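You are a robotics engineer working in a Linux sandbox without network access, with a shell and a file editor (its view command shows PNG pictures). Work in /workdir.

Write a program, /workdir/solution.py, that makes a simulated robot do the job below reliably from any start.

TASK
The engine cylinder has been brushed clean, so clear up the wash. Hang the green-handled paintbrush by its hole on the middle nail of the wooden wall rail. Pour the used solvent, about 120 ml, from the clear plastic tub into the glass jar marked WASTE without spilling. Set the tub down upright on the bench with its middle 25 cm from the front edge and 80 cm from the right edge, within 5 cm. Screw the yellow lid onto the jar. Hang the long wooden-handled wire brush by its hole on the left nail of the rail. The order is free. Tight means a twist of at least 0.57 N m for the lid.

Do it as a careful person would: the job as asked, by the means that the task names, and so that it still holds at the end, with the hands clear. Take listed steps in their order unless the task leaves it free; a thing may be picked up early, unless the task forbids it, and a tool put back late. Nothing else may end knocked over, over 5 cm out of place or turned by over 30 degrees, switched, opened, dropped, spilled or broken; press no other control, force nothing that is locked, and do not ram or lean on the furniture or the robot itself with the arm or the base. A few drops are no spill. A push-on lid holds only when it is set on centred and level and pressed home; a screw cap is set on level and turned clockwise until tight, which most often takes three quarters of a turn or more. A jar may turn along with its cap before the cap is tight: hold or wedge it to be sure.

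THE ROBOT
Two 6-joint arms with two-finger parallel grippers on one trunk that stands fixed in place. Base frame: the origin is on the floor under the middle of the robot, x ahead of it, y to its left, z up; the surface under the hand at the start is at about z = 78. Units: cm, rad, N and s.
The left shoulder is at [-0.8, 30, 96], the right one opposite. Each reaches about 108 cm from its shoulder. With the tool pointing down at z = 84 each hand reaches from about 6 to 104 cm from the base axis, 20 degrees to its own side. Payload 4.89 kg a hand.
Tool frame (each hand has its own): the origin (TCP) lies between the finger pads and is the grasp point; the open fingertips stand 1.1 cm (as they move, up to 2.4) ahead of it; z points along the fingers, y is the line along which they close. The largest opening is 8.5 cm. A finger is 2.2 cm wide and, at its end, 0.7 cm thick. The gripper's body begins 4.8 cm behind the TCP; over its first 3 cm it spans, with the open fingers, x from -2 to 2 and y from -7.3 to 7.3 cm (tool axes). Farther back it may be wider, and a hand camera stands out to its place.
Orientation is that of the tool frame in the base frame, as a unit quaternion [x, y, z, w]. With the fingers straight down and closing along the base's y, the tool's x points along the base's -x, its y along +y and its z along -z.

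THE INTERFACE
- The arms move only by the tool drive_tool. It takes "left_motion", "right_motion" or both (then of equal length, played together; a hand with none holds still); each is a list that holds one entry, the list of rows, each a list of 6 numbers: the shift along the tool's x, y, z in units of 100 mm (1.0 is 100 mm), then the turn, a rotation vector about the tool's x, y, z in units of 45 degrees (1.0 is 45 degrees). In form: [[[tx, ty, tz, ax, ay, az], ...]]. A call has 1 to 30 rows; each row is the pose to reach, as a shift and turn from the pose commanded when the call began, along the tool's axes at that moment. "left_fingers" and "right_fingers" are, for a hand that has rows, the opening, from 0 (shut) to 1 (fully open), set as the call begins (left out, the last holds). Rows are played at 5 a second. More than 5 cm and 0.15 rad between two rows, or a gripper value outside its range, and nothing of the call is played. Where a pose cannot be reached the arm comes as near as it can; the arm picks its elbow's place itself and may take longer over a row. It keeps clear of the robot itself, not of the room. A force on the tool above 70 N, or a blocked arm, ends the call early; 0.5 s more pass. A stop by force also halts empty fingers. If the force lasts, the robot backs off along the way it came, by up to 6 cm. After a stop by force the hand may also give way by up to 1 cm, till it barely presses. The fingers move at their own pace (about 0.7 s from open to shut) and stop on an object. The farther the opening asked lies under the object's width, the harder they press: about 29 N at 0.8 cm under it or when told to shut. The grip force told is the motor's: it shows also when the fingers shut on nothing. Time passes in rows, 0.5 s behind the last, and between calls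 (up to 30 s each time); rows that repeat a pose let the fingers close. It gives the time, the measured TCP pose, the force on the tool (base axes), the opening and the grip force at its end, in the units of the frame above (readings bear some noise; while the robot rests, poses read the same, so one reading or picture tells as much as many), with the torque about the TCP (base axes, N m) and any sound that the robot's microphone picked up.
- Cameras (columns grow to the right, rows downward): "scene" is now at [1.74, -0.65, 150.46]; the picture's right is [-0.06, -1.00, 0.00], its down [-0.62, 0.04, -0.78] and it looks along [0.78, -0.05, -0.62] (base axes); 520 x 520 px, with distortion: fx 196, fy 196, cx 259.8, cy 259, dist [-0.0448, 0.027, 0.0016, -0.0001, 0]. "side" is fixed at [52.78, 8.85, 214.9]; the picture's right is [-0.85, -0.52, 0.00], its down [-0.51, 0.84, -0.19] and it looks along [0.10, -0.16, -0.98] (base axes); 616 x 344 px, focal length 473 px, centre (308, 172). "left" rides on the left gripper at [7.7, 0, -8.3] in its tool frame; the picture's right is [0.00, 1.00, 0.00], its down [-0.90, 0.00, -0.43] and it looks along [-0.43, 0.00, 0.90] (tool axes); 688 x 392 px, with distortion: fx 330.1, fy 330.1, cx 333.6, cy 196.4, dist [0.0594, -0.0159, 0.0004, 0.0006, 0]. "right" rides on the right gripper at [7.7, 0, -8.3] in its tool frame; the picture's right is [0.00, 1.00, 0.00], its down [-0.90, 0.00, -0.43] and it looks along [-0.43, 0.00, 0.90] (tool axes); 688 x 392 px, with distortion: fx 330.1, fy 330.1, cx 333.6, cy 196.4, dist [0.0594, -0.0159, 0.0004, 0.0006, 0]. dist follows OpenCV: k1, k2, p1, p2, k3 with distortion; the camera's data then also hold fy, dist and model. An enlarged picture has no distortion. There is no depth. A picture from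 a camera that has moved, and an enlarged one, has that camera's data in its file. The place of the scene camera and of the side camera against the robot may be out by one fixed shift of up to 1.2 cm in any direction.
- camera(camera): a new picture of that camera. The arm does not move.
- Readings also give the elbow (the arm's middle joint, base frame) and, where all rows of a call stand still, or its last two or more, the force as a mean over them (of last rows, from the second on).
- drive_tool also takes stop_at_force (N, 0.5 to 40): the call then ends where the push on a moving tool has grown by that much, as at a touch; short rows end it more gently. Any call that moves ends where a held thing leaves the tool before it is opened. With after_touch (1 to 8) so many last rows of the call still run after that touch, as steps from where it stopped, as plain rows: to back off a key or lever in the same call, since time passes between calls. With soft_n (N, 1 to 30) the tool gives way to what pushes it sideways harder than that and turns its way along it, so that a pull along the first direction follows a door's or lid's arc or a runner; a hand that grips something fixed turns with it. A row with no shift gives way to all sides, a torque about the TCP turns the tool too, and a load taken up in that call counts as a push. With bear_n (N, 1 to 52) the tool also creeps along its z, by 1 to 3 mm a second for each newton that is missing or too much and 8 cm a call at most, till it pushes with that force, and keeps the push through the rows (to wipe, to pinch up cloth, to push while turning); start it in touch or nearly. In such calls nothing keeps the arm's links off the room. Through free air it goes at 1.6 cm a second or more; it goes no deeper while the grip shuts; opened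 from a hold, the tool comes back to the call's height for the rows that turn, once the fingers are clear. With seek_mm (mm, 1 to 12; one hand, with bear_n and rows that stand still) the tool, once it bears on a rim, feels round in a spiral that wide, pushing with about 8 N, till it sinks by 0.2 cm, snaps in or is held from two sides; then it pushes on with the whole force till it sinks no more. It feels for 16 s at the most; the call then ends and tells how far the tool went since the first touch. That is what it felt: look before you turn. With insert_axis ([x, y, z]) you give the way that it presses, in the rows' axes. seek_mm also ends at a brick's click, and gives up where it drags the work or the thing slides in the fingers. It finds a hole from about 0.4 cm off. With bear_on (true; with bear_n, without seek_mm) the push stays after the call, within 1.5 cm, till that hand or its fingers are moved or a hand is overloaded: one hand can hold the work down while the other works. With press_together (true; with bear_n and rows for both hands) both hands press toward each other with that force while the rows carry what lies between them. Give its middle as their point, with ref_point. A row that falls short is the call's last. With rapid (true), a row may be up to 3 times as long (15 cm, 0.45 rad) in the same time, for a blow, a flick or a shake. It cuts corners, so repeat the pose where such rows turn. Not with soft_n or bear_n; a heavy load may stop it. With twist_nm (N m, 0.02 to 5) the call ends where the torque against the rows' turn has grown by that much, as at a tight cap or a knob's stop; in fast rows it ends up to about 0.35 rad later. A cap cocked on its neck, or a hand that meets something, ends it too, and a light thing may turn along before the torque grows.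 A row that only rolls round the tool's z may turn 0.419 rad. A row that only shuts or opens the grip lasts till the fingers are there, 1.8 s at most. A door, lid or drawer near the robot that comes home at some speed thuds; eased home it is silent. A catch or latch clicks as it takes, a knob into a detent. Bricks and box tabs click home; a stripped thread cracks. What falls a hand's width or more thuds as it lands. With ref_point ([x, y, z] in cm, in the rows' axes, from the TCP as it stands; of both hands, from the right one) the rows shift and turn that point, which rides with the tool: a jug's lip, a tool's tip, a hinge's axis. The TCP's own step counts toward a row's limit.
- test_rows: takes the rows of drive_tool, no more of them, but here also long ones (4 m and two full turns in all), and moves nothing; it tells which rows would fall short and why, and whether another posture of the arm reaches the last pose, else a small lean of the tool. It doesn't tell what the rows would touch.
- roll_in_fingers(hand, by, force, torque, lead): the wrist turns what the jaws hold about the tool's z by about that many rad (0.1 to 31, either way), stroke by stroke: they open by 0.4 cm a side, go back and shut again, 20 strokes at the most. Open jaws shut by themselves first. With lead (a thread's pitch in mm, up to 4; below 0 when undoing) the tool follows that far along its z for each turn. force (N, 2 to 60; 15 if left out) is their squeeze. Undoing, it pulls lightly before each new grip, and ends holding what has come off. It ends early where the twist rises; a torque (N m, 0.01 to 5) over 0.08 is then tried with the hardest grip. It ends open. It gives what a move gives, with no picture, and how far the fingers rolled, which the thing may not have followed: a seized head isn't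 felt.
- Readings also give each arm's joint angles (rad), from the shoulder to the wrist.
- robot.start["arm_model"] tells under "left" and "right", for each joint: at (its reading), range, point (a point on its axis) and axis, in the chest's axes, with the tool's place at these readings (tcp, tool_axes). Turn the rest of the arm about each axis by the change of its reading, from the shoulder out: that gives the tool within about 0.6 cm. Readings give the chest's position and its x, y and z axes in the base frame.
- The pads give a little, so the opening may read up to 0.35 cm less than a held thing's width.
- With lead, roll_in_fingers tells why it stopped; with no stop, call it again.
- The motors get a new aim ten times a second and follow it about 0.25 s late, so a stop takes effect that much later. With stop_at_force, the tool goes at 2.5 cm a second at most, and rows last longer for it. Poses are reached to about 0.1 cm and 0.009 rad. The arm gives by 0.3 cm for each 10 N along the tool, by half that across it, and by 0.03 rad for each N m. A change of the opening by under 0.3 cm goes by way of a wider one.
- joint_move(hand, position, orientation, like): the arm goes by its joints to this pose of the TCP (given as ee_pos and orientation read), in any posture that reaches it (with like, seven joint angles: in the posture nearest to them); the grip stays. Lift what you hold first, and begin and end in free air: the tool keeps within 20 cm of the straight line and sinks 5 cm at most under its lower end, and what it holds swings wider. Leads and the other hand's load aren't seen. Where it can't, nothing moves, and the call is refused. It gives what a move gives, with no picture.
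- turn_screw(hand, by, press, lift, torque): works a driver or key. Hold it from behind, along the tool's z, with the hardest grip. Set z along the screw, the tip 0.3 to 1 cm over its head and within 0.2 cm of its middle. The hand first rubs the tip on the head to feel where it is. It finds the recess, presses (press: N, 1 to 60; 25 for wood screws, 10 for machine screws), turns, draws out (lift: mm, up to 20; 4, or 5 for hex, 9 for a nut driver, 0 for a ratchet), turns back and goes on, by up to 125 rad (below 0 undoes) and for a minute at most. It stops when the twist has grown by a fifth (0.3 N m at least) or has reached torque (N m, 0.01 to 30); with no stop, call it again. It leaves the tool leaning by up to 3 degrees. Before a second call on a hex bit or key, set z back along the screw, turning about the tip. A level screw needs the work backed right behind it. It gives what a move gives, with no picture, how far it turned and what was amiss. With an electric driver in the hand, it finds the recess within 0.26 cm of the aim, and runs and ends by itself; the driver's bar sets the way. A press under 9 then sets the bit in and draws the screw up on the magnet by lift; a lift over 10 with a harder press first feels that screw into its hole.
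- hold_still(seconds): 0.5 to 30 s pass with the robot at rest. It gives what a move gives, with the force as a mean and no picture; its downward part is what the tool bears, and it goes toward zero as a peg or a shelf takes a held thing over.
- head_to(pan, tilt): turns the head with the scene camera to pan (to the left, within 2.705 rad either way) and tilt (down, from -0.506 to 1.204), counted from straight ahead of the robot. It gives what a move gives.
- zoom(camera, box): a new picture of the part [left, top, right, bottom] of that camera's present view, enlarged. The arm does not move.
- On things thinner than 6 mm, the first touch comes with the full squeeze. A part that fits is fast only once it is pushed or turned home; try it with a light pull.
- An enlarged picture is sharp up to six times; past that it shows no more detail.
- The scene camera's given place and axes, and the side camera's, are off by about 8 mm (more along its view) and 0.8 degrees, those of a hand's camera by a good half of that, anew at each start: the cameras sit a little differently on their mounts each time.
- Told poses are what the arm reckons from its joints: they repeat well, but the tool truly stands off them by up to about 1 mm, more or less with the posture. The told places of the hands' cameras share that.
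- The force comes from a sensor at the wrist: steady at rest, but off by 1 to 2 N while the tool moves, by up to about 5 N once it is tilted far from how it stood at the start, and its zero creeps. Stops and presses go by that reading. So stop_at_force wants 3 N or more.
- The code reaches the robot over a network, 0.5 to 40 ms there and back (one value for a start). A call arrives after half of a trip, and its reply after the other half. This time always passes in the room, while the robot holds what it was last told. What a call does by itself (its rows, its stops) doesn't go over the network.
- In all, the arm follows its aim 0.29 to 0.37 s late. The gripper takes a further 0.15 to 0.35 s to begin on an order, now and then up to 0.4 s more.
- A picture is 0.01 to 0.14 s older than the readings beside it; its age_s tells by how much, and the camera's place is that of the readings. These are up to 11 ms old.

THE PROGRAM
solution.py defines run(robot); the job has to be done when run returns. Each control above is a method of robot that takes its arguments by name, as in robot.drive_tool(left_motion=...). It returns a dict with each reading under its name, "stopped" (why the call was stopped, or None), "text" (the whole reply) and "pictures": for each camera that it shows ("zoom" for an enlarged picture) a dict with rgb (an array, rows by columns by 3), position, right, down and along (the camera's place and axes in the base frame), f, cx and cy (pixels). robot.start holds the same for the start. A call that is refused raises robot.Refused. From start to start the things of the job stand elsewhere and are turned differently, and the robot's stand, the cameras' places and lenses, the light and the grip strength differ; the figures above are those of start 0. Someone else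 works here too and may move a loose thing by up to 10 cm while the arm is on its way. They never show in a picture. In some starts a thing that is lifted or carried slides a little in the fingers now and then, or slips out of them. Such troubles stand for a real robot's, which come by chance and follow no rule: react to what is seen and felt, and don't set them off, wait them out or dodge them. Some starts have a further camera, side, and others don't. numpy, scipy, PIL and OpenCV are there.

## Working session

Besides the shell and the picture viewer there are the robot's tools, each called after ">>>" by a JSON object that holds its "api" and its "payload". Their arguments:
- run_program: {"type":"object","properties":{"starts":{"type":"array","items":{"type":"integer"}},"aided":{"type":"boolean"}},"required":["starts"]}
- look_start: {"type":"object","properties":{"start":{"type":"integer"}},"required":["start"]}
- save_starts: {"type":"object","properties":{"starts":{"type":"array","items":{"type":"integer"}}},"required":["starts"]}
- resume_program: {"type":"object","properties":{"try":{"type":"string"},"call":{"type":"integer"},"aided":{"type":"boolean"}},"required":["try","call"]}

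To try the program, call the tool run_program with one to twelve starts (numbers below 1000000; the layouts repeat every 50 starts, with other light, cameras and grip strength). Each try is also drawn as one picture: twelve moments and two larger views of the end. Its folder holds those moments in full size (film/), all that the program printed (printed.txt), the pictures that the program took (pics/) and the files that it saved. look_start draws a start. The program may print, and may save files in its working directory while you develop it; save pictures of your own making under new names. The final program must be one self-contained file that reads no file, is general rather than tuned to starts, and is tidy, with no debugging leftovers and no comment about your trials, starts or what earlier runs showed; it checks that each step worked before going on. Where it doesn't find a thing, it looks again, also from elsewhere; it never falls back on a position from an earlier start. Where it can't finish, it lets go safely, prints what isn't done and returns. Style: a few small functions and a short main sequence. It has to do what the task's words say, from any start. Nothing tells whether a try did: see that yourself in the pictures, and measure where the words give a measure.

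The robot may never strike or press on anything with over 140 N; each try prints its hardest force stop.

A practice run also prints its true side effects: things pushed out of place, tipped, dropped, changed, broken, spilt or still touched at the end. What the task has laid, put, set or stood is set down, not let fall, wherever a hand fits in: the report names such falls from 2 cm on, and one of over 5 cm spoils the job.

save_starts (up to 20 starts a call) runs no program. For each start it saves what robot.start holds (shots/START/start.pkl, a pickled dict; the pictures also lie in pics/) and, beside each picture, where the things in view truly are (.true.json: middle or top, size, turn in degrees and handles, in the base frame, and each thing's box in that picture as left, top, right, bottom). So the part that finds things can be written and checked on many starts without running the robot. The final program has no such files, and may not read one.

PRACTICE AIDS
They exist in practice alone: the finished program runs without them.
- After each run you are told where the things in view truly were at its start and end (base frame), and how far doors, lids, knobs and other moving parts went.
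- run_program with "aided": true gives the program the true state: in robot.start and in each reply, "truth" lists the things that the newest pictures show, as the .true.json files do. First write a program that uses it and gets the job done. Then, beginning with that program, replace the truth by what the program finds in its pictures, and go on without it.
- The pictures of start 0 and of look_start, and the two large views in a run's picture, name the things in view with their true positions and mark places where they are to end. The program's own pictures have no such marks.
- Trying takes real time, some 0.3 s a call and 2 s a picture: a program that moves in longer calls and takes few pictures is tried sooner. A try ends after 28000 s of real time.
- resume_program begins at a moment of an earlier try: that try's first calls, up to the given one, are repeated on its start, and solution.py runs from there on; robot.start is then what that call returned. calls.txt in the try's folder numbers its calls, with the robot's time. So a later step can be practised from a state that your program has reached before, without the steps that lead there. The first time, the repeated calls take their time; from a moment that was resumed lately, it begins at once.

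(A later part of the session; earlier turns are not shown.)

```bash
cd /workdir/dev; wc -l main.py; sed -n 1,420p main.py
```

```text
1106 main.py
"""Clears up the wash: hangs both brushes, empties the tub into the jar, sets it down, screws the lid on.

Lengths are in cm. A pose is a 4 x 4 matrix, in the base frame unless said otherwise.
"""
from collections import namedtuple

import cv2
import numpy as np
from numpy import radians as rad
from numpy.linalg import inv, norm
from scipy.optimize import least_squares
from scipy.spatial.distance import cdist
from scipy.spatial.transform import Rotation

X, Y, Z = np.eye(3)
BENCH = 78.0      # height of the bench top
CRUISE = 104.0    # TCP height at which a hand and its load pass over the things on the bench
OPEN = 8.5        # widest opening of the fingers
TIPS = 2.4        # shut fingertips ahead of the TCP


class Failed(Exception):
    """A step did not work."""


# ---------------------------------------------------------------- geometry

def unit(v):
    return np.asarray(v, float) / norm(v, axis=-1, keepdims=True)


def heading(angle):
    return np.array([np.cos(angle), np.sin(angle), 0.0])


def pose(origin, z, x):
    z = unit(z)
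    x = unit(x - z * np.dot(x, z))
    return np.vstack([np.column_stack([x, np.cross(z, x), z, origin]), [0, 0, 0, 1]])


def shift(*v):
    return pose(np.ravel(v), Z, X)


def turn(vector):
    T = np.eye(4)
    T[:3, :3] = Rotation.from_rotvec(vector).as_matrix()
    return T


def rotvec(T):
    return Rotation.from_matrix(T[:3, :3]).as_rotvec()


def at(T):
    return T[:3, 3]


def apply(T, points):
    return np.asarray(points, float) @ T[:3, :3].T + at(T)


def placed(T, origin):
    return shift(origin - at(T)) @ T


def between(A, B, step=4.0, angle=0.13):
    """Poses in even steps on the straight way from A to B."""
    way, spin = at(B) - at(A), rotvec(inv(A) @ B)
    n = int(max(norm(way) / step, norm(spin) / angle)) + 1
    return [shift(way * k / n) @ A @ turn(spin * k / n) for k in range(1, n + 1)]


def grid(span, scale):
    """x and y of a square of half-side span, with scale points to the cm."""
    ticks = np.arange(-round(span * scale), round(span * scale) + 1) / scale
    return np.meshgrid(ticks, ticks)


# ---------------------------------------------------------------- the robot

UPPER_ARM, FOREARM, SIDESTEP, WRIST, HAND = 42.5, 39.2, 13.4, 10.0, 24.2
HAND_OUTLINE = [[x, y * side, z] for x, y, z in ((10, 3, -8), (2, 7, -7), (-2, 7, -7), (0, 2, -16), (0, 3, -27))
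                for side in (1, -1)]
ARM_BASE = np.array([6.0, -42.0, 96.0])    # of the right arm; the left one is its mirror image
JOINT_LOW = np.array([-2.96, -1.65, -np.inf, -1.15, 0.3, -3.05])
JOINT_HIGH = np.array([2.96, 1.95, 2.86, 4.76, 2.84, 3.05])


class Picture:
    """A hand camera's picture, with its colour cast and the error of its mount taken out."""

    def __init__(self, data, mount_error, cast):
        self.rgb = (data["rgb"] / cast).astype(np.float32)
        self.pose = pose(data["position"], data["along"], data["right"]) @ mount_error
        self.lens = np.array([[data["f"], 0, data["cx"]], [0, data.get("fy", data["f"]), data["cy"]], [0, 0, 1]])
        self.dist = np.zeros(5) if data.get("dist") is None else np.array(data["dist"], float)

    def pixel(self, points, camera=None):
        local = apply(inv(self.pose if camera is None else camera), points)
        x, y = (np.clip(local[..., i] / np.maximum(local[..., 2], 0.1), -1.5, 1.5) for i in (0, 1))
        k1, k2, p1, p2, k3 = self.dist
        r = x * x + y * y
        gain = 1 + r * (k1 + r * (k2 + r * k3)) + 2 * (p1 * y + p2 * x)
        return np.stack([x * gain + p2 * r, y * gain + p1 * r], -1) * self.lens.diagonal()[:2] + self.lens[:2, 2]

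    def ray(self, pixels):
        xy = cv2.undistortPoints(np.array(pixels, float).reshape(-1, 1, 2), self.lens, self.dist)
        return unit(xy.reshape(np.shape(pixels)) @ self.pose[:3, :2].T + self.pose[:3, 2])

    def flatten(self, plane, span, scale):
        """The picture as it falls on the xy plane of a pose; black where it shows nothing."""
        x, y = grid(span, scale)
        pixels = self.pixel(apply(plane, np.dstack([x, y, 0 * x])))
        return cv2.remap(self.rgb, pixels.astype(np.float32), None, cv2.INTER_LINEAR)


class Arm:
    def __init__(self, robot, side):
        self.robot, self.side = robot, side
        self.sign = 1 if side == "right" else -1
        self.mirror = np.diag([1.0, self.sign, 1, 1])
        self.mount_error, self.cast = np.eye(4), np.ones(3)
        self.read(robot.start)
        self.aim = self.pose
        self.taken_at = None    # where the hand picked up what it holds
        self.first = Picture(robot.start["pictures"][side], self.mount_error, self.cast)
        self.mount = inv(self.pose) @ self.first.pose

    def read(self, reply):
        place, quaternion, self.force, self.moment, self.gap = (
            np.array(reply[f"{self.side}_{key}"], float)
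            for key in ("ee_pos", "orientation", "wrist_force", "moment", "finger_gap"))
        self.pose = shift(place) @ turn(Rotation.from_quat(quaternion).as_rotvec())

    def joints(self, T):
        """Joint angles for a tool pose, and how much farther the arm could stretch."""
        x, _, z, origin = (self.mirror @ T @ self.mirror)[:3].T
        centre = origin - HAND * z - ARM_BASE
        q1 = np.arctan2(centre[1], centre[0]) - np.arcsin(min(1, SIDESTEP / norm(centre[:2])))
        out, across = heading(q1), heading(q1 + np.pi / 2)
        link = unit(np.cross(z, across))
        far, high = np.array([out, Z]) @ (centre - WRIST * link)
        q3 = np.arccos(np.clip((far**2 + high**2 - UPPER_ARM**2 - FOREARM**2) / (2 * UPPER_ARM * FOREARM), -1, 1))
        q2 = np.arctan2(far, high) - np.arctan2(FOREARM * np.sin(q3), UPPER_ARM + FOREARM * np.cos(q3))
        q4 = (q2 + q3 + np.arctan2(link[2], link @ out) + 1.33) % (2 * np.pi) - 1.33
        q6 = np.arctan2(x @ np.cross(link, z), -x @ link)
        return np.array([q1, q2, q3, q4, np.arccos(z @ across), q6]), UPPER_ARM + FOREARM - np.hypot(far, high)

    def attitude(self, q):
        """The tool's orientation at these joint angles."""
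        T = turn(Z * q[0]) @ turn(Y * (np.pi + q[1] + q[2] - q[3])) @ turn(X * (q[4] - np.pi / 2)) @ turn(Z * q[5])
        return self.mirror @ T @ self.mirror

    def rolled(self, T, roll):
        """T turned about its z until the last joint stands at roll."""
        return T @ turn(Z * self.sign * (roll - self.joints(T)[0][5]))

    def drawn_in(self, T):
        """T shifted toward the arm's base as far as its reach asks for."""
        for _ in range(3):
            T = shift(min(self.joints(T)[1] - 0.5, 0) * self.outward(at(T))) @ T
        return T

    def above(self, T):
        return self.drawn_in(shift(Z * max(0, CRUISE - T[2, 3])) @ T)

    def outward(self, spot):
        return unit((spot - apply(self.mirror, ARM_BASE)) * [1, 1, 0])

    def slack(self, T, load=()):
        """The least room, in cm, to the end of the arm's reach, to its joint limits and to the robot's body."""
        q, stretch = self.joints(T)
        out, aside = heading(q[0]), SIDESTEP * heading(q[0] + np.pi / 2)
        elbow = ARM_BASE + UPPER_ARM * (np.sin(q[1]) * out + np.cos(q[1]) * Z)
        wrist = elbow + FOREARM * (np.sin(q[1] + q[2]) * out + np.cos(q[1] + q[2]) * Z)
        chain = [ARM_BASE, ARM_BASE + aside, elbow + aside, elbow, wrist]
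        links = np.linspace(chain[:-1], chain[1:], 9).reshape(-1, 3)
        hand = apply(self.mirror @ T, [[10, 0, -9], [0, 0, -10], *load])
        return min(stretch, 20 * min(*(q - JOINT_LOW), *(JOINT_HIGH - q)), cdist(links, hand).min() - 7,
                   hand[:, 0].min() - 17, apply(T, -HAND * Z)[0] - 22, wrist[2] - BENCH - 19)

    def motion(self, path):
        rows = [[*(at(D) / 10), *(rotvec(D) / rad(45))] for D in inv(self.aim) @ np.array(path)]
        return {f"{self.side}_motion": [rows]}

    def reaches(self, T):
        """Whether the robot finds all of the straight way to a nearby pose within reach."""
        return "fall short" not in self.robot.test_rows(**self.motion(between(self.aim, T)))["text"]

    def drive(self, path, grip=None, **options):
        """Plays a list of poses; gives the reason if it was stopped on the way."""
        if grip is not None:
            options[f"{self.side}_fingers"] = grip / OPEN
        for start in range(0, len(path), 30):
            part = path[start:start + 30]
            turns = norm(rotvec(inv(self.aim) @ part[-1])) > 0.008
            reply = self.robot.drive_tool(**self.motion(part), **options)
            self.read(reply)
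            self.aim = part[-1]
            if reply["stopped"] or norm(at(self.pose) - at(self.aim)) > 4.5:
                self.aim = self.pose if turns else placed(self.aim, at(self.pose))
                return reply["stopped"] or "a pose was out of reach"
        return None

    def follow(self, path, grip=None):
        """Plays a list of poses through free air and comes to rest."""
        stopped = self.drive(path + path[-1:] * 2, grip)
        if stopped:
            raise Failed(f"the {self.side} arm did not get through ({stopped})")
        if norm(rotvec(inv(self.aim) @ self.pose)) > 0.04:
            self.aim = self.pose
        elif norm(at(self.pose) - at(self.aim)) > 0.15:
            self.aim = placed(self.aim, at(self.pose))

    def line(self, T, step=4.0, grip=None):
        self.follow(between(self.aim, T, step), grip)

    def feel(self, T, force=5, step=0.3):
        """Creeps toward T; tells whether it touched something on the way."""
        return bool(self.drive(between(self.aim, T, step) + [T], stop_at_force=force))

    def withdraw(self, T):
        """Eases out of a contact; fingers that come free stop a call, so it goes on after a stop."""
        for _ in range(4):
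            if not self.drive(between(self.aim, T, 0.3)):
                return

    def travel(self, T, grip=None):
        """Goes straight and smoothly to T, turning the way that the wrist allows; a level load stays level."""
        start, a, b = self.aim, self.joints(self.aim)[0], self.joints(T)[0]
        way, spin, swing = at(T) - at(start), rotvec(T @ inv(start)), self.sign * ((b - a)[0] - (b - a)[5])
        yaw = spin[2] + 2 * np.pi * round((swing - spin[2]) / (2 * np.pi))
        n = int(max(np.abs(b - a).max() / 0.09, norm(way) / 2.5)) + 2
        path = [start]
        for k in (1 - np.cos(np.linspace(0, np.pi, n + 1)[1:])) / 2:
            facing = turn(Z * yaw * k) @ start if norm(spin[:2]) < 0.1 else self.attitude(a + (b - a) * k)
            path += between(path[-1], self.drawn_in(placed(facing, at(start) + way * k)), 4.9, 0.148)
        self.follow(path[1:] + between(path[-1], T), grip)

    def hop(self, T, grip=None):
        """Goes to T over the top of the things on the bench."""
        if len(between(self.aim, T, 2, 0.2)) > 1:
            self.rise()
            self.travel(self.above(T), grip)
        self.line(T, 2, grip)

    def grip(self, opening):
        self.drive([self.aim] * 4, opening)

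    def rise(self):
        if self.aim[2, 3] < CRUISE - 1:
            self.line(self.above(self.aim), 2)

    def park(self):
        self.rise()
        self.travel(pose([42, -58 * self.sign, 122], -Z, -X))

    def look(self):
        data = self.robot.camera(camera=self.side)["pictures"][self.side]
        return Picture(data, self.mount_error, self.cast)

    def zoom(self, point, radius):
        """An enlarged picture of what lies within radius of a point."""
        camera = self.pose @ self.mount @ self.mount_error
        centre, size = self.first.pixel(point, camera), np.array(self.first.rgb.shape[1::-1])
        if (centre < 0).any() or (centre > size).any():
            raise Failed("a place to look at is out of the camera's view")
        half = radius * self.first.lens[0, 0] / apply(inv(camera), point)[2]
        box = [int(v) for v in (*np.maximum(centre - half, 0), *np.minimum(centre + half, size))]
        data = self.robot.zoom(camera=self.side, box=box)["pictures"]["zoom"]
        return Picture(data, self.mount_error, self.cast)


# ---------------------------------------------------------------- what the things look like

def ramp(value, low, high):
    return np.clip((value - low) / (high - low), 0, 1)


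def round_kernel(width):
    return cv2.getStructuringElement(cv2.MORPH_ELLIPSE, (int(width) | 1,) * 2)


def narrow(image, width):
    """Keeps what stands out in streaks under width pixels wide."""
    return cv2.morphologyEx(image, cv2.MORPH_TOPHAT, round_kernel(width))


def yellow(rgb, scale):
    r, g, b = cv2.split(rgb)
    return ramp((np.minimum(r, g) - b) / (g + 60), 0.15, 0.27)


def tinged_yellow(rgb):
    """Yellow of any brightness, so also the lid's shaded side."""
    r, g, b = cv2.split(cv2.GaussianBlur(rgb, (0, 0), 1))
    return np.minimum(r, g) - b > 0.3 * (np.maximum(r, g) + 10)


def olive(rgb):
    r, g, b = cv2.split(rgb)
    return ramp((np.minimum(r, g) - b) / (g + 10), 0, 0.2)


def yellow_streak(rgb, scale):
    r, g, b = cv2.split(rgb)
    return ramp(narrow(np.minimum(r, g) - b, scale) / (np.maximum(r, g) + 60), 0.03, 0.14)


def green(rgb, scale):
    r, g, b = cv2.split(rgb)
    return ramp((g - np.maximum(r, b)) / (g + 60), 0.12, 0.26)


def wood(rgb, scale):
    """Light brown, with the pale streaks of its gloss filled in."""
    r, g, b = cv2.split(rgb)
    brown = np.minimum(ramp((r - b) / (r + 60), 0.08, 0.2), ramp((r - g) / (r + 60), 0.03, 0.085))
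    return cv2.morphologyEx(brown, cv2.MORPH_CLOSE, round_kernel(1.5 * scale))


def pale_streak(rgb, scale):
    light = np.log(cv2.GaussianBlur(rgb.min(-1), (0, 0), 0.12 * scale) + 10)
    return ramp(narrow(light, 1.6 * scale), 0.05, 0.3)


def disc(radius, bore=-1):
    return lambda x, y: (np.hypot(x, y) < radius) & (np.hypot(x, y) > bore)


def handle(stations, half_widths):
    return lambda x, y: np.abs(y) < np.interp(x, stations, half_widths, left=0, right=0)


def tub_rim(x, y):
    return disc(2.0, 1.3)(np.maximum(np.abs(x) - 5.8, 0), np.maximum(np.abs(y) - 3.45, 0))


# A thing is known by the colour of a level outline; outlines has one for each way it may lie, by height over the bench.
# It reaches size from its middle and repeats itself after symmetry degrees. A brush's x points toward its hole.
Thing = namedtuple("Thing", "name colour outlines size symmetry contrast")
LID_RADIUS, JAR_RING, JAR_MOUTH, LID_SEAT, TUB_HEIGHT, ON_SIDE = 4.26, 12.4, 13.8, 14.4, 5.5, 1.5
HANDLE_FACE = handle([-6, -5, -4, -2.8, 0, 2.2, 4, 5, 6], [1.75, 1.3, 0.75, 0.65, 0.95, 1.2, 1.0, 0.65, 0])
STOCK_FACE = handle([-13.3, -13, -12, -1, 0.5, 2, 10, 12.2, 13, 13.3],
                    [0, 0.9, 1.5, 1.5, 1.05, 0.95, 1.17, 1.17, 0.75, 0])
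STOCK_UNTUFTED = handle([-1, 0.5, 2, 10, 12.2, 13, 13.3], [1.5, 1.05, 0.95, 1.17, 1.17, 0.75, 0])
STOCK_EDGE = handle([-13.3, 13.3], [0.8, 0.8])
LID = Thing("lid", yellow, ((1.4, disc(LID_RADIUS)),), 4.3, 1, 0.5)
LID_ON_JAR = Thing("lid on the jar", yellow, ((LID_SEAT, disc(LID_RADIUS)),), 4.3, 1, 0.6)
JAR = Thing("jar", yellow_streak, ((JAR_RING, disc(4.18, 3.82)),), 5.0, 1, 0.28)
TUB = Thing("tub", pale_streak, ((TUB_HEIGHT, tub_rim),), 8.8, 180, 0.36)
GREEN_HANDLE = Thing("paintbrush", green, ((TUB_HEIGHT + 0.6, HANDLE_FACE), (0.6, HANDLE_FACE)), 6.3, 360, 0.5)
WOODEN_STOCK = Thing("wire brush", wood, ((3.4, STOCK_FACE), (1.0, STOCK_UNTUFTED), (ON_SIDE, STOCK_EDGE)),
                     13.3, 360, 0.67)


# ---------------------------------------------------------------- seeing

def blobs(mask, width):
    """Outlines of the parts of a mask that are at least width pixels wide."""
    mask = cv2.morphologyEx(np.uint8(mask), cv2.MORPH_OPEN, np.ones((width, width)))
    return cv2.findContours(mask, cv2.RETR_EXTERNAL, cv2.CHAIN_APPROX_NONE)[0]


def match(picture, thing, outline, plane, span, scale, angles):
    """The best contrast of a thing's outline within span of a plane's origin, and the thing's pose there."""
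    x, y = grid(thing.size + 1, scale)
    image = thing.colour(picture.flatten(plane, span + thing.size + 1, scale), scale)
    border = round_kernel(1.5 * scale)
    fits = []
    for a in rad(angles):
        inside = outline(x * np.cos(a) + y * np.sin(a), y * np.cos(a) - x * np.sin(a)).astype(np.float32)
        around = cv2.dilate(inside, border) - inside
        contrast = cv2.matchTemplate(image, inside / inside.sum() - around / around.sum(), cv2.TM_CCORR)
        _, best, _, spot = cv2.minMaxLoc(cv2.GaussianBlur(contrast, (0, 0), 0.06 * scale))
        fits.append((best, plane @ shift(*(np.array(spot) - len(contrast) // 2) / scale, 0) @ turn(Z * a)))
    return max(fits, key=lambda fit: fit[0])


def locate(picture, thing, near, span, strictness=1.0):
    """The pose of a thing that the picture shows within span of a place, or None."""
    angles, fine = np.arange(0, thing.symmetry, 3), np.arange(-3, 3.1, 0.5) if thing.symmetry > 1 else [0]
    fits = []
    for height, outline in thing.outlines:
        _, place = match(picture, thing, outline, shift(*near[:2], BENCH + height), span, 4, angles)
        fits.append(match(picture, thing, outline, place, 1, 16, fine))
    contrast, place = max(fits, key=lambda fit: fit[0])
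    DEBUG(contrast, place, [round(f[0], 2) for f in fits])
    return place if contrast > strictness * thing.contrast else None


def ring(radius, middle=0 * Z, sweep=180):
    """Points on a level circle, within sweep degrees of x, each with its normal."""
    return [(middle + radius * heading(a), heading(a)) for a in rad(np.arange(7.5 - sweep, sweep, 15))]


def sight(picture, guess, edges, window):
    """The origin of a shape whose edges (points, normals) lie near a guessed pose; its size tells the distance."""
    eye, scale = at(picture.pose), 80
    plane = pose(at(guess), at(guess) - eye, picture.pose[:3, 0])
    points, normals = np.array(edges).swapaxes(0, 1) @ (inv(plane) @ guess)[:3, :3].T
    points = points[:, :2] / (1 + points[:, 2:] / norm(at(guess) - eye))
    image = np.log(picture.flatten(plane, window + 1.5 * np.abs(points).max(), scale) + 20)
    slopes = np.stack([cv2.Sobel(cv2.GaussianBlur(image, (0, 0), 1.5), -1, *axis) for axis in ((1, 0), (0, 1))], -1)
    tensor, reach = slopes.swapaxes(2, 3) @ slopes, round(window * scale)
    sizes = np.geomspace(0.7, 1.45, 37)
    votes = np.zeros((len(sizes), 2 * reach + 1, 2 * reach + 1), np.float32)
    for point, (c, s) in zip(points, unit(normals[:, :2])):
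        across, along = (np.abs(np.tensordot(tensor, np.float32(np.outer(v, v)))) ** 0.5 for v in ((c, s), (-s, c)))
        edge = cv2.GaussianBlur(ramp(across - 2 * along, 0, 2) ** 0.5, (0, 0), 1)
        for layer, size in zip(votes, sizes):
            layer += cv2.getRectSubPix(edge, layer.shape, tuple(size * scale * point + len(image) // 2))
    k, row, column = np.unravel_index(np.argmax(votes * (1 - 0.2 * np.abs(sizes - 1))[:, None, None]), votes.shape)
    DEBUG(votes[k, row, column] / len(points), sizes[k])
    if votes.max() < 0.15 * len(points):
        raise Failed("the hole or the nail is not to be made out")
    return eye + (apply(plane, [(column - reach) / scale, (row - reach) / scale, 0]) - eye) / sizes[k]
```

```bash
cd /workdir/dev; sed -n 420,800p main.py
```

```text
def overlook(arm, spot, distance):
    """A pose that points at a spot from above, leaning no more than the arm's reach asks for."""
    out = arm.outward(spot)
    leans = [np.sin(a) * out - np.cos(a) * Z for a in rad([0, 10, -10, 20, 30, 40])]
    views = [arm.rolled(pose(spot - distance * z, z, -out), 0) @ shift(3 * X) for z in leans]
    return max(views, key=lambda T: min(arm.slack(T), 3))


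def search(arm, thing, seen):
    """Likely poses of a thing: where it was last seen, then what shows from high up over all the bench within reach."""
    spots = [np.array([x, y * arm.sign, BENCH]) for x, y in ((42, -30), (66, -28), (35, -12), (60, 0), (40, -55))]
    if thing in seen:
        spots.insert(0, at(seen[thing]))
        yield seen[thing]
    for spot in spots:
        arm.hop(overlook(arm, spot, 42), OPEN)
        place = locate(arm.look(), thing, spot, 45, 0.8)
        if place is not None and norm(at(place) - apply(arm.mirror, ARM_BASE)) < 100:
            yield place


def track(arm, thing, seen, viewpoint=None, grip=None):
    """Goes to viewpoint(the thing's pose) until the thing is seen just where expected; tells whether it is."""
    for _ in range(5):
        arm.hop(viewpoint(seen[thing]) if viewpoint else overlook(arm, at(seen[thing]), 2 * thing.size + 11), grip)
        place = locate(arm.look(), thing, at(seen[thing]), 13)
        if place is None:
            return False
        moved, seen[thing] = norm(at(place) - at(seen[thing])), place
        if moved < 0.9:
            return True
    return False


def approach(arm, thing, seen, viewpoint=None):
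    """Brings an empty hand over a thing and gives the thing's pose as seen from there."""
    for place in search(arm, thing, seen):
        seen[thing] = place
        if track(arm, thing, seen, viewpoint, OPEN):
            return seen[thing]
    raise Failed(f"the {thing.name} is nowhere to be seen")


def calibrate(arm, seen):
    """Finds how a hand's camera really sits on its mount, from the lid's outline in four views."""
    lid = at(approach(arm, LID, seen))
    circle = np.array([heading(a) for a in rad(np.arange(0, 360, 3))])
    rims, sides = np.vstack([circle * LID_RADIUS - 1.35 * Z, circle * LID_RADIUS]), circle[::5, :2].T
    views = []
    for back, height, roll in ((0, 20, 0), (11, 20, 1.57), (11, 20, -1.57), (8, 38, 0)):
        arm.travel(arm.rolled(pose(lid - back * arm.outward(lid) + height * Z, -Z, X), roll))
        picture = arm.zoom(lid, 6.5)
        found = blobs(tinged_yellow(picture.rgb), 9)
        if not found:
            raise Failed("the lid went out of view")
        views.append((picture, (max(found, key=cv2.contourArea)[:, 0] @ sides).max(0)))

    def misfit(p):
        outlines = [(picture.pixel(rims + [*p[6:], lid[2]], picture.pose @ shift(p[:3]) @ turn(p[3:6])) @ sides).max(0)
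                    - extent for picture, extent in views]
        return np.concatenate(outlines + [p[:3] * 4, p[3:6] * 300])

    fit = least_squares(misfit, [0] * 6 + list(lid[:2]), loss="soft_l1")
    if np.percentile(np.abs(fit.fun), 85) > 4:
        raise Failed("the views of the lid do not agree")
    arm.mount_error = arm.mount_error @ shift(fit.x[:3]) @ turn(fit.x[3:6])


def bench_edge(arm, spot, outward, along):
    """How far along outward the bench ends: at the first long straight change of colour beyond a spot on it."""
    for extra in (0, 8, -8):
        arm.hop(pose(spot + (8 + extra) * outward - 20 * along + 42 * Z, -Z, -along), OPEN)
        strip = arm.look().flatten(pose(spot, Z, outward), 60, 4)[140:340, 240:]
        shown = cv2.erode(strip.min(-1), np.ones((11, 11)))[:, 3:] > 0
        shade = np.log(cv2.blur(strip, (1, 9)) + 10)
        share = ((norm(shade[:, 3:] - shade[:, :-3], axis=-1) > 0.17) & shown).mean(0)
        if share.max() > 0.65:
            return spot @ outward + (np.argmax(share > 0.65) + 2.5) / 4
    raise Failed("an edge of the bench is not to be seen")


NAIL_AXIS = np.array([np.cos(rad(10)), 0, -np.sin(rad(10))])    # from a nail's tip into the rail
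RAIL_LENGTH, NAIL_LENGTH, NAIL_RADIUS, TIP_TO_WALL = 31.5, 4.7, 0.105, 6.4


def find_rail(arm):
    """The middle of the rail's face: a long level brown bar on the wall ahead."""
    for y, z in ((-12, 128), (8, 134), (-32, 122)):
        arm.hop(pose([66, y * arm.sign, z], X, -Z), OPEN)
        picture = arm.look()
        redness = cv2.blur((picture.rgb[..., 0] + 5) / (picture.rgb[..., 1] + 5), (3, 3))
        for blob in blobs(redness > 1.13 * np.median(redness), 5):
            rays = picture.ray(blob[:, 0])
            low, high = np.percentile(rays / rays[:, :1], [2, 98], axis=0)
            _, length, width = high - low
            if length > 0.4 and 5 * width < length < 8 * width:
                return at(picture.pose) + (low + high) / 2 * RAIL_LENGTH / length
    raise Failed("the rail is not to be seen")


def sight_nail(arm, guess, view, window):
    """The tip of the nail near a guess, by triangulation from both sides of a view."""
    for aside in (3, 4):
        eyes, rays = [], []
        for side in (-aside, aside):
            arm.travel(view @ shift(0, side, 0))
            picture = arm.zoom(guess, window + 0.3)
            eyes.append(at(picture.pose))
            rays.append(unit(sight(picture, placed(picture.pose, guess), ring(NAIL_RADIUS), window) - eyes[-1]))
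        far = np.linalg.lstsq(np.column_stack([rays[0], -rays[1]]), eyes[1] - eyes[0], rcond=None)[0]
        a, b = eyes + far[:, None] * rays
        if norm(a - b) < 0.15 and norm(a - guess) < 1.5 * window:
            return (a + b) / 2
    raise Failed("the nail is not to be made out")


# ---------------------------------------------------------------- picking up and putting down

def take(arm, grip, opening, thinnest, thickest, aside=0 * Z):
    """Grips what lies at a pose under the hand and lifts it; the fingers come down aside of that pose and slide in."""
    arm.travel(shift(aside + 7 * Z) @ grip, opening)
    if arm.feel(shift(aside) @ grip, 6, 0.45) and arm.pose[2, 3] > grip[2, 3] + 0.3:
        raise Failed("the fingers met something on their way down")
    arm.drive(between(arm.aim, shift(-aside) @ arm.aim, 0.12))
    arm.grip(0)
    arm.taken_at = grip
    if not thinnest < arm.gap < thickest:
        raise Failed("the grip missed")
    arm.line(shift(3 * Z) @ grip, 0.5)
    arm.rise()
    if arm.gap < thinnest:
        raise Failed("it slipped out of the fingers")


def release(arm, opening):
    arm.grip(opening)
    arm.taken_at = None
    arm.withdraw(arm.aim @ shift(-5 * Z))
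    arm.rise()


def put(arm, grip):
    """Lowers what the hand holds toward a pose of the hand until it rests, and lets go."""
    if norm(at(arm.aim) - at(grip)) > 5:
        arm.hop(shift(9 * Z) @ grip)
        arm.feel(shift(2 * Z) @ grip, 5, 0.5)
    arm.feel(shift(-3.5 * Z) @ grip, 4, 0.15)
    release(arm, min(arm.gap + 2.5, OPEN))


def room(arm, grip, thing, seen, outline=()):
    """The room for a hand and its thing's outline; a low wrist has none over the crowded back of the bench."""
    points, wrist = np.vstack([apply(grip, HAND_OUTLINE), *outline]), apply(grip, -HAND * Z)
    gaps = [norm((points - at(seen[other]))[:, :2], axis=1).min() - other.size
            for other in seen if isinstance(other, Thing) and other is not thing]
    return min(5, 4 * arm.slack(grip), max(seen["tub's place"][0] + 10 - wrist[0], wrist[2] - BENCH - 20), *gaps)


def free_place(arm, thing, seen, hold):
    """A pose on the bench between the arms that has room for a thing, and for a hand at hold in that pose's frame."""
    outline = np.outer([-1, 0, 1], thing.size * X)
    places = [shift(seen["tub's place"] + [x, y, 0]) @ turn(Z * (np.pi + yaw)) for x in (3, -7)
              for y in (0, 8, -8, 15, -15, 22, -22) for yaw in sorted(rad(np.arange(-180, 180, 15)), key=abs)]
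    return max(places, key=lambda place: room(arm, place @ hold, thing, seen, apply(place, outline)))


# ---------------------------------------------------------------- hanging a brush

# hole, waist: their x on the brush; shank, lever: from the hole to the fingers, and to the point it swings about;
# bore: the hole's radius; sink: how far the fingertips go under the outline; nail: its y from the rail's middle;
# edges: those to be seen round the hole
Brush = namedtuple("Brush", "thing hole waist shank lever bore sink opening nail edges")
ROUND_END = ring(1.19, 0.1 * X, 90) + [([-x, y, 0], Y) for x in np.arange(0, 1.6, 0.15) for y in (-1.17, 1.17)]
PAINTBRUSH = Brush(GREEN_HANDLE, 4.05, -2.45, 6.5, 6.5, 0.27, 0.35, 3.0, 0, ring(0.275))
WIRE_BRUSH = Brush(WOODEN_STOCK, 12.05, 2, 7.6, 24.5, 0.41, 2.9, 4.5, 11,
                   ring(0.41, -0.65 * Z) + ring(0.41, 0.65 * Z) + ROUND_END)
LEAN = rad(7)     # of a hand on a brush, so that its camera looks straight through the hole
THREADED = 2.6    # how far a hole is pushed past the nail's tip


def brush_grip(arm, brush, place, x=0, lean=0):
    """The hand's pose at an x along a brush."""
    sink = min(brush.sink, place[2, 3] - BENCH - 0.3)
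    grip = place @ pose(x * X, np.tan(lean) * X - Z, X) @ shift((sink - TIPS) * Z)
    return arm.rolled(grip, np.clip(arm.joints(grip)[0][5], -3, 3))


def hanging_grip(arm, brush, place):
    return brush_grip(arm, brush, place, brush.hole - brush.shank, LEAN)


def lengthwise(arm, thing, place):
    """A pose that looks down along the whole length of a brush, which shows best on which face it lies."""
    views = [place @ turn(Z * angle) @ pose([thing.size - 3, 0, thing.size + 15], -Z, X) for angle in (0, np.pi)]
    return arm.drawn_in(max(views, key=lambda T: min(arm.slack(T), 3) - 0.1 * abs(arm.joints(T)[0][5])))


def find_brush(arms, thing, seen):
    """Looks for a brush with one hand, then the other; gives the arm that is over it."""
    for arm in sorted(arms, key=lambda arm: arm.sign * seen[thing][1, 3]) if thing in seen else arms:
        try:
            if arm.sign * approach(arm, thing, seen, lambda place: lengthwise(arm, thing, place))[1, 3] < 12:
                return arm
        except Failed as trouble:
            print(f"With the {arm.side} hand: {trouble}")
        arm.park()
    raise Failed(f"the {thing.name} is not to be found within reach")


def on_side(place):
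    return np.isclose(place[2, 3], BENCH + ON_SIDE)


def find_tufts(picture, place):
    """For the wire brush on its side: its pose with the hole forward, and the sign of the y that its tufts are at."""
    def ripple(choice):
        strip = picture.flatten(choice[0] @ shift(-7, 2 * choice[1], 0), 4, 10)[34:47].mean(axis=(0, 2))
        return np.abs(np.fft.rfft(strip * np.hanning(len(strip))))[9:14].max()

    return max(((place @ turn(Z * angle), side) for angle in (0, np.pi) for side in (1, -1)), key=ripple)


def lay_out(arm, brush, seen):
    """Lays a brush where either arm reaches it; one on its side is rolled until it tips onto its tufts."""
    place = seen[brush.thing]
    place, tufts = find_tufts(arm.look(), place) if on_side(place) else (place, 0)
    waist = place @ shift(brush.waist * X)
    grips = [brush_grip(arm, brush._replace(sink=0.5) if tufts else brush, waist @ turn(Z * angle), 0, lean)
             for lean in rad([0, 20, -20, 35, -35]) for angle in (0, np.pi)]
    grip = max(grips, key=lambda T: min(arm.slack(T), arm.slack(shift(7 * Z) @ T), 3))
    hold = shift(3.5 * Z) @ turn(-X * tufts * rad(70)) @ inv(place) @ grip
    goal = free_place(arm, brush.thing, seen, hold)
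    take(arm, grip, brush.opening, 0.8, 2.8)
    put(arm, goal @ hold)
    seen[brush.thing] = goal


def take_brush(arm, brush, seen):
    """Picks a brush up; gives the pose of its hole in the tool frame, with z through the hole."""
    place = approach(arm, brush.thing, seen, lambda place: shift(14 * Z) @ hanging_grip(arm, brush, place))
    grip = hanging_grip(arm, brush, place)
    if on_side(place) or not arm.reaches(grip):
        lay_out(arm, brush, seen)
        raise Failed("it lay awkwardly and had to be laid out first")
    take(arm, grip, brush.opening, 0.8, 2.8)
    return inv(grip) @ place @ pose([brush.hole, 0, 0.3], -Z, X)


def sight_hole(arm, brush, hole):
    """The pose of the held brush's hole as it is now: the brush may have slid or swung in the fingers."""
    if arm.gap < 0.5:
        raise Failed("it slipped out of the fingers")
    picture, pivot = arm.zoom(at(arm.pose @ hole), 2.8), apply(hole, -brush.lever * X)
    for window in (2, 0.6, 0.3):
        found = apply(inv(arm.pose), sight(picture, arm.pose @ hole, brush.edges, window))
        hole = pose(found, np.cross(found - pivot, Y), found - pivot)
    return hole


def nail_frame(arm, tip, hole):
    """The most upright pose of a hole on a nail's tip that the arm can push home, and the slack that this leaves."""
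    frames = [shift(tip) @ turn(Z * arm.sign * yaw) @ pose(0 * tip, NAIL_AXIS, Z) @ turn(-Z * arm.sign * roll)
              for roll, yaw in rad([(15, 0), (22, 0), (30, 0), (35, 3), (40, 6), (45, 8)])]
    slacks = [min(arm.slack(frame @ shift(THREADED * Z) @ inv(hole)), 1.2) for frame in frames]
    return frames[np.argmax(slacks)], max(slacks)


def plan_hanging(arms, brush, tip):
    """An arm that reaches the nail, and the brush with the deepest grip for it that leaves the hole in its view."""
    for sink in np.linspace(brush.sink, brush.sink / 2, 5):
        for arm in reversed(arms) if brush.nail > 0 else arms:
            shank = min(brush.shank, at(arm.mount @ arm.mount_error)[0] - 0.4)
            hole = shift((TIPS - sink) * Z) @ turn(-Y * LEAN) @ shift(shank, 0, -0.3)
            if nail_frame(arm, tip, hole)[1] > 0.6:
                return arm, brush._replace(sink=sink, shank=shank)
    raise Failed("the nail is out of reach")


def straighten(arm, hole, nail):
    """Swings the wire brush's heavy end up to the wall, which eases it back if it has drooped in the fingers."""
    swing = [nail @ shift(-4 * Z) @ turn(Y * angle) for angle in rad(np.arange(-10, 40, 1.5))]
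    path = [T @ inv(hole) for T in swing
            if apply(T, [-WIRE_BRUSH.lever, 0, 3.7])[0] < nail[0, 3] + TIP_TO_WALL and arm.slack(T @ inv(hole)) > 0.3]
    arm.travel(shift(-8 * X) @ path[0])
    arm.drive(between(arm.aim, path[0], 1) + path, stop_at_force=8)


def thread(arm, brush, hole, tip):
    """Slips the hole of the held brush over a nail; tells whether it went on."""
    def before(distance):
        return nail @ shift(-distance * Z) @ inv(hole)

    nail, _ = nail_frame(arm, tip, hole)
    arm.travel(before(24))
    if brush.thing is WOODEN_STOCK:
        straighten(arm, hole, nail)
    arm.travel(shift(6 * Z) @ before(10))
    hole = sight_hole(arm, brush, hole)
    nail, slack = nail_frame(arm, tip, hole)
    if slack < -0.3 or norm(rotvec(hole)) > rad(25):
        raise Failed("it has swung too far in the fingers")
    nail = placed(nail, sight_nail(arm, tip, before(5), 1.2))
    arm.line(before(2), 1)
    hole = sight_hole(arm, brush, hole)
    for _ in range(4):
        miss = at(inv(nail) @ arm.pose @ hole) * [1, 1, 0]
        if norm(miss) < 0.05:
            break
        arm.drive([shift(-nail[:3, :3] @ miss) @ arm.aim] * 4)
    arm.feel(shift(-nail[:3, 2] * at(inv(nail) @ arm.pose @ hole)[2]) @ arm.aim, 4, 0.2)
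    arm.feel(shift(NAIL_AXIS * THREADED) @ arm.aim, 4, 0.2)
    offset = at(arm.pose @ sight_hole(arm, brush, hole)) - at(nail)
    DEBUG(offset, at(hole), np.degrees(rotvec(hole)))
    if offset @ NAIL_AXIS > THREADED - 1.3 and norm(np.cross(offset, NAIL_AXIS)) < brush.bore + 0.1:
        return True
    arm.withdraw(before(3))
    return False


def hangs(picture, brush, tip):
    """Whether a picture shows the brush's handle coming down from a nail."""
    below = picture.flatten(pose(tip + THREADED * NAIL_AXIS - 7 * Z, X, Y), 4, 4)[10:23]
    profile = brush.thing.colour(below, 4).mean(0)
    DEBUG(profile.max(), np.median(profile))
    return profile.max() - np.median(profile) > 0.5


def fetch_brush(arms, brush, seen, tip):
    """Gets a brush into a hand that reaches its nail; gives that arm and the hole's pose in its tool frame."""
    near, place = find_brush(arms, brush.thing, seen), seen[brush.thing]
    arm, brush = plan_hanging(arms, brush, tip)
    if on_side(place) or min(arm.slack(shift(z * Z) @ hanging_grip(arm, brush, place)) for z in (0, 14)) < 0.6:
        lay_out(near, brush, seen)
    if arm is not near:
        near.park()
    return arm, take_brush(arm, brush, seen)


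def hang_on(arms, seen, brush, tip):
    arm, hole = fetch_brush(arms, brush, seen, tip)
    roll = arm.joints(nail_frame(arm, tip, hole)[0] @ inv(hole))[0][5]
    arm.travel(arm.rolled(pose([60, tip[1] - 15 * arm.sign, CRUISE], -Z, X), roll))
    if not any(thread(arm, brush, hole, tip) for _ in range(2)):
        raise Failed("the hole did not go over the nail")
    for opening in (3.5, 5, 6.5, OPEN):
        arm.grip(opening)
    arm.taken_at = None
    arm.withdraw(shift(-3 * X) @ arm.aim)
    arm.line(arm.aim @ shift(-15 * Z), 1)
    if not hangs(arm.look(), brush, tip):
        raise Failed("it is not seen hanging on the nail")
    arm.park()


def hang(arms, seen, brush):
    guess = seen["rail"] + brush.nail * Y - NAIL_LENGTH * NAIL_AXIS
    scout, view = arms[int(guess[1] > 0)], pose(guess, NAIL_AXIS, -Z) @ shift(-4, 0, -18)
    scout.travel(view @ shift(8 * X))
    tip = None if hangs(scout.look(), brush, guess) else sight_nail(scout, guess, view, 3.5)
    scout.park()
    if tip is not None:
        hang_on(arms, seen, brush, tip)
    del seen[brush.thing]


# ---------------------------------------------------------------- emptying the tub

TUB_CORNERS = np.array([[x, y, z] for x in (-7.8, 0, 7.8) for y in (-5.4, 5.4) for z in (0, -TUB_HEIGHT)])
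TUB_GRIP = pose([-7.1, 0, -1.1], np.tan(rad(8)) * X - Z, -Y)    # on a sloping end wall
TUB_LIP = shift(6.7, -4.4, 0) @ turn(-Z * rad(45))              # the far corner, on the camera's side
SOLVENT_LEVEL = 4.0                                             # under the rim
FULL_TILT = 90                                                  # degrees
# The tilts of one unbroken call; they quicken as the tub empties, since a thin trickle clings to its outside.
POURING = [*range(25, 45), 46, 48, 51, 54, 58, 63, 69, 76, 83, FULL_TILT]


def pouring(jar, bearing, tilt):
    """The tub's pose when tipped by tilt degrees over its far corner, close above the jar's mouth."""
    lift = JAR_MOUTH - JAR_RING + np.interp(tilt, [0, 45, 80], [8.5, 5.2, 2.4])
```

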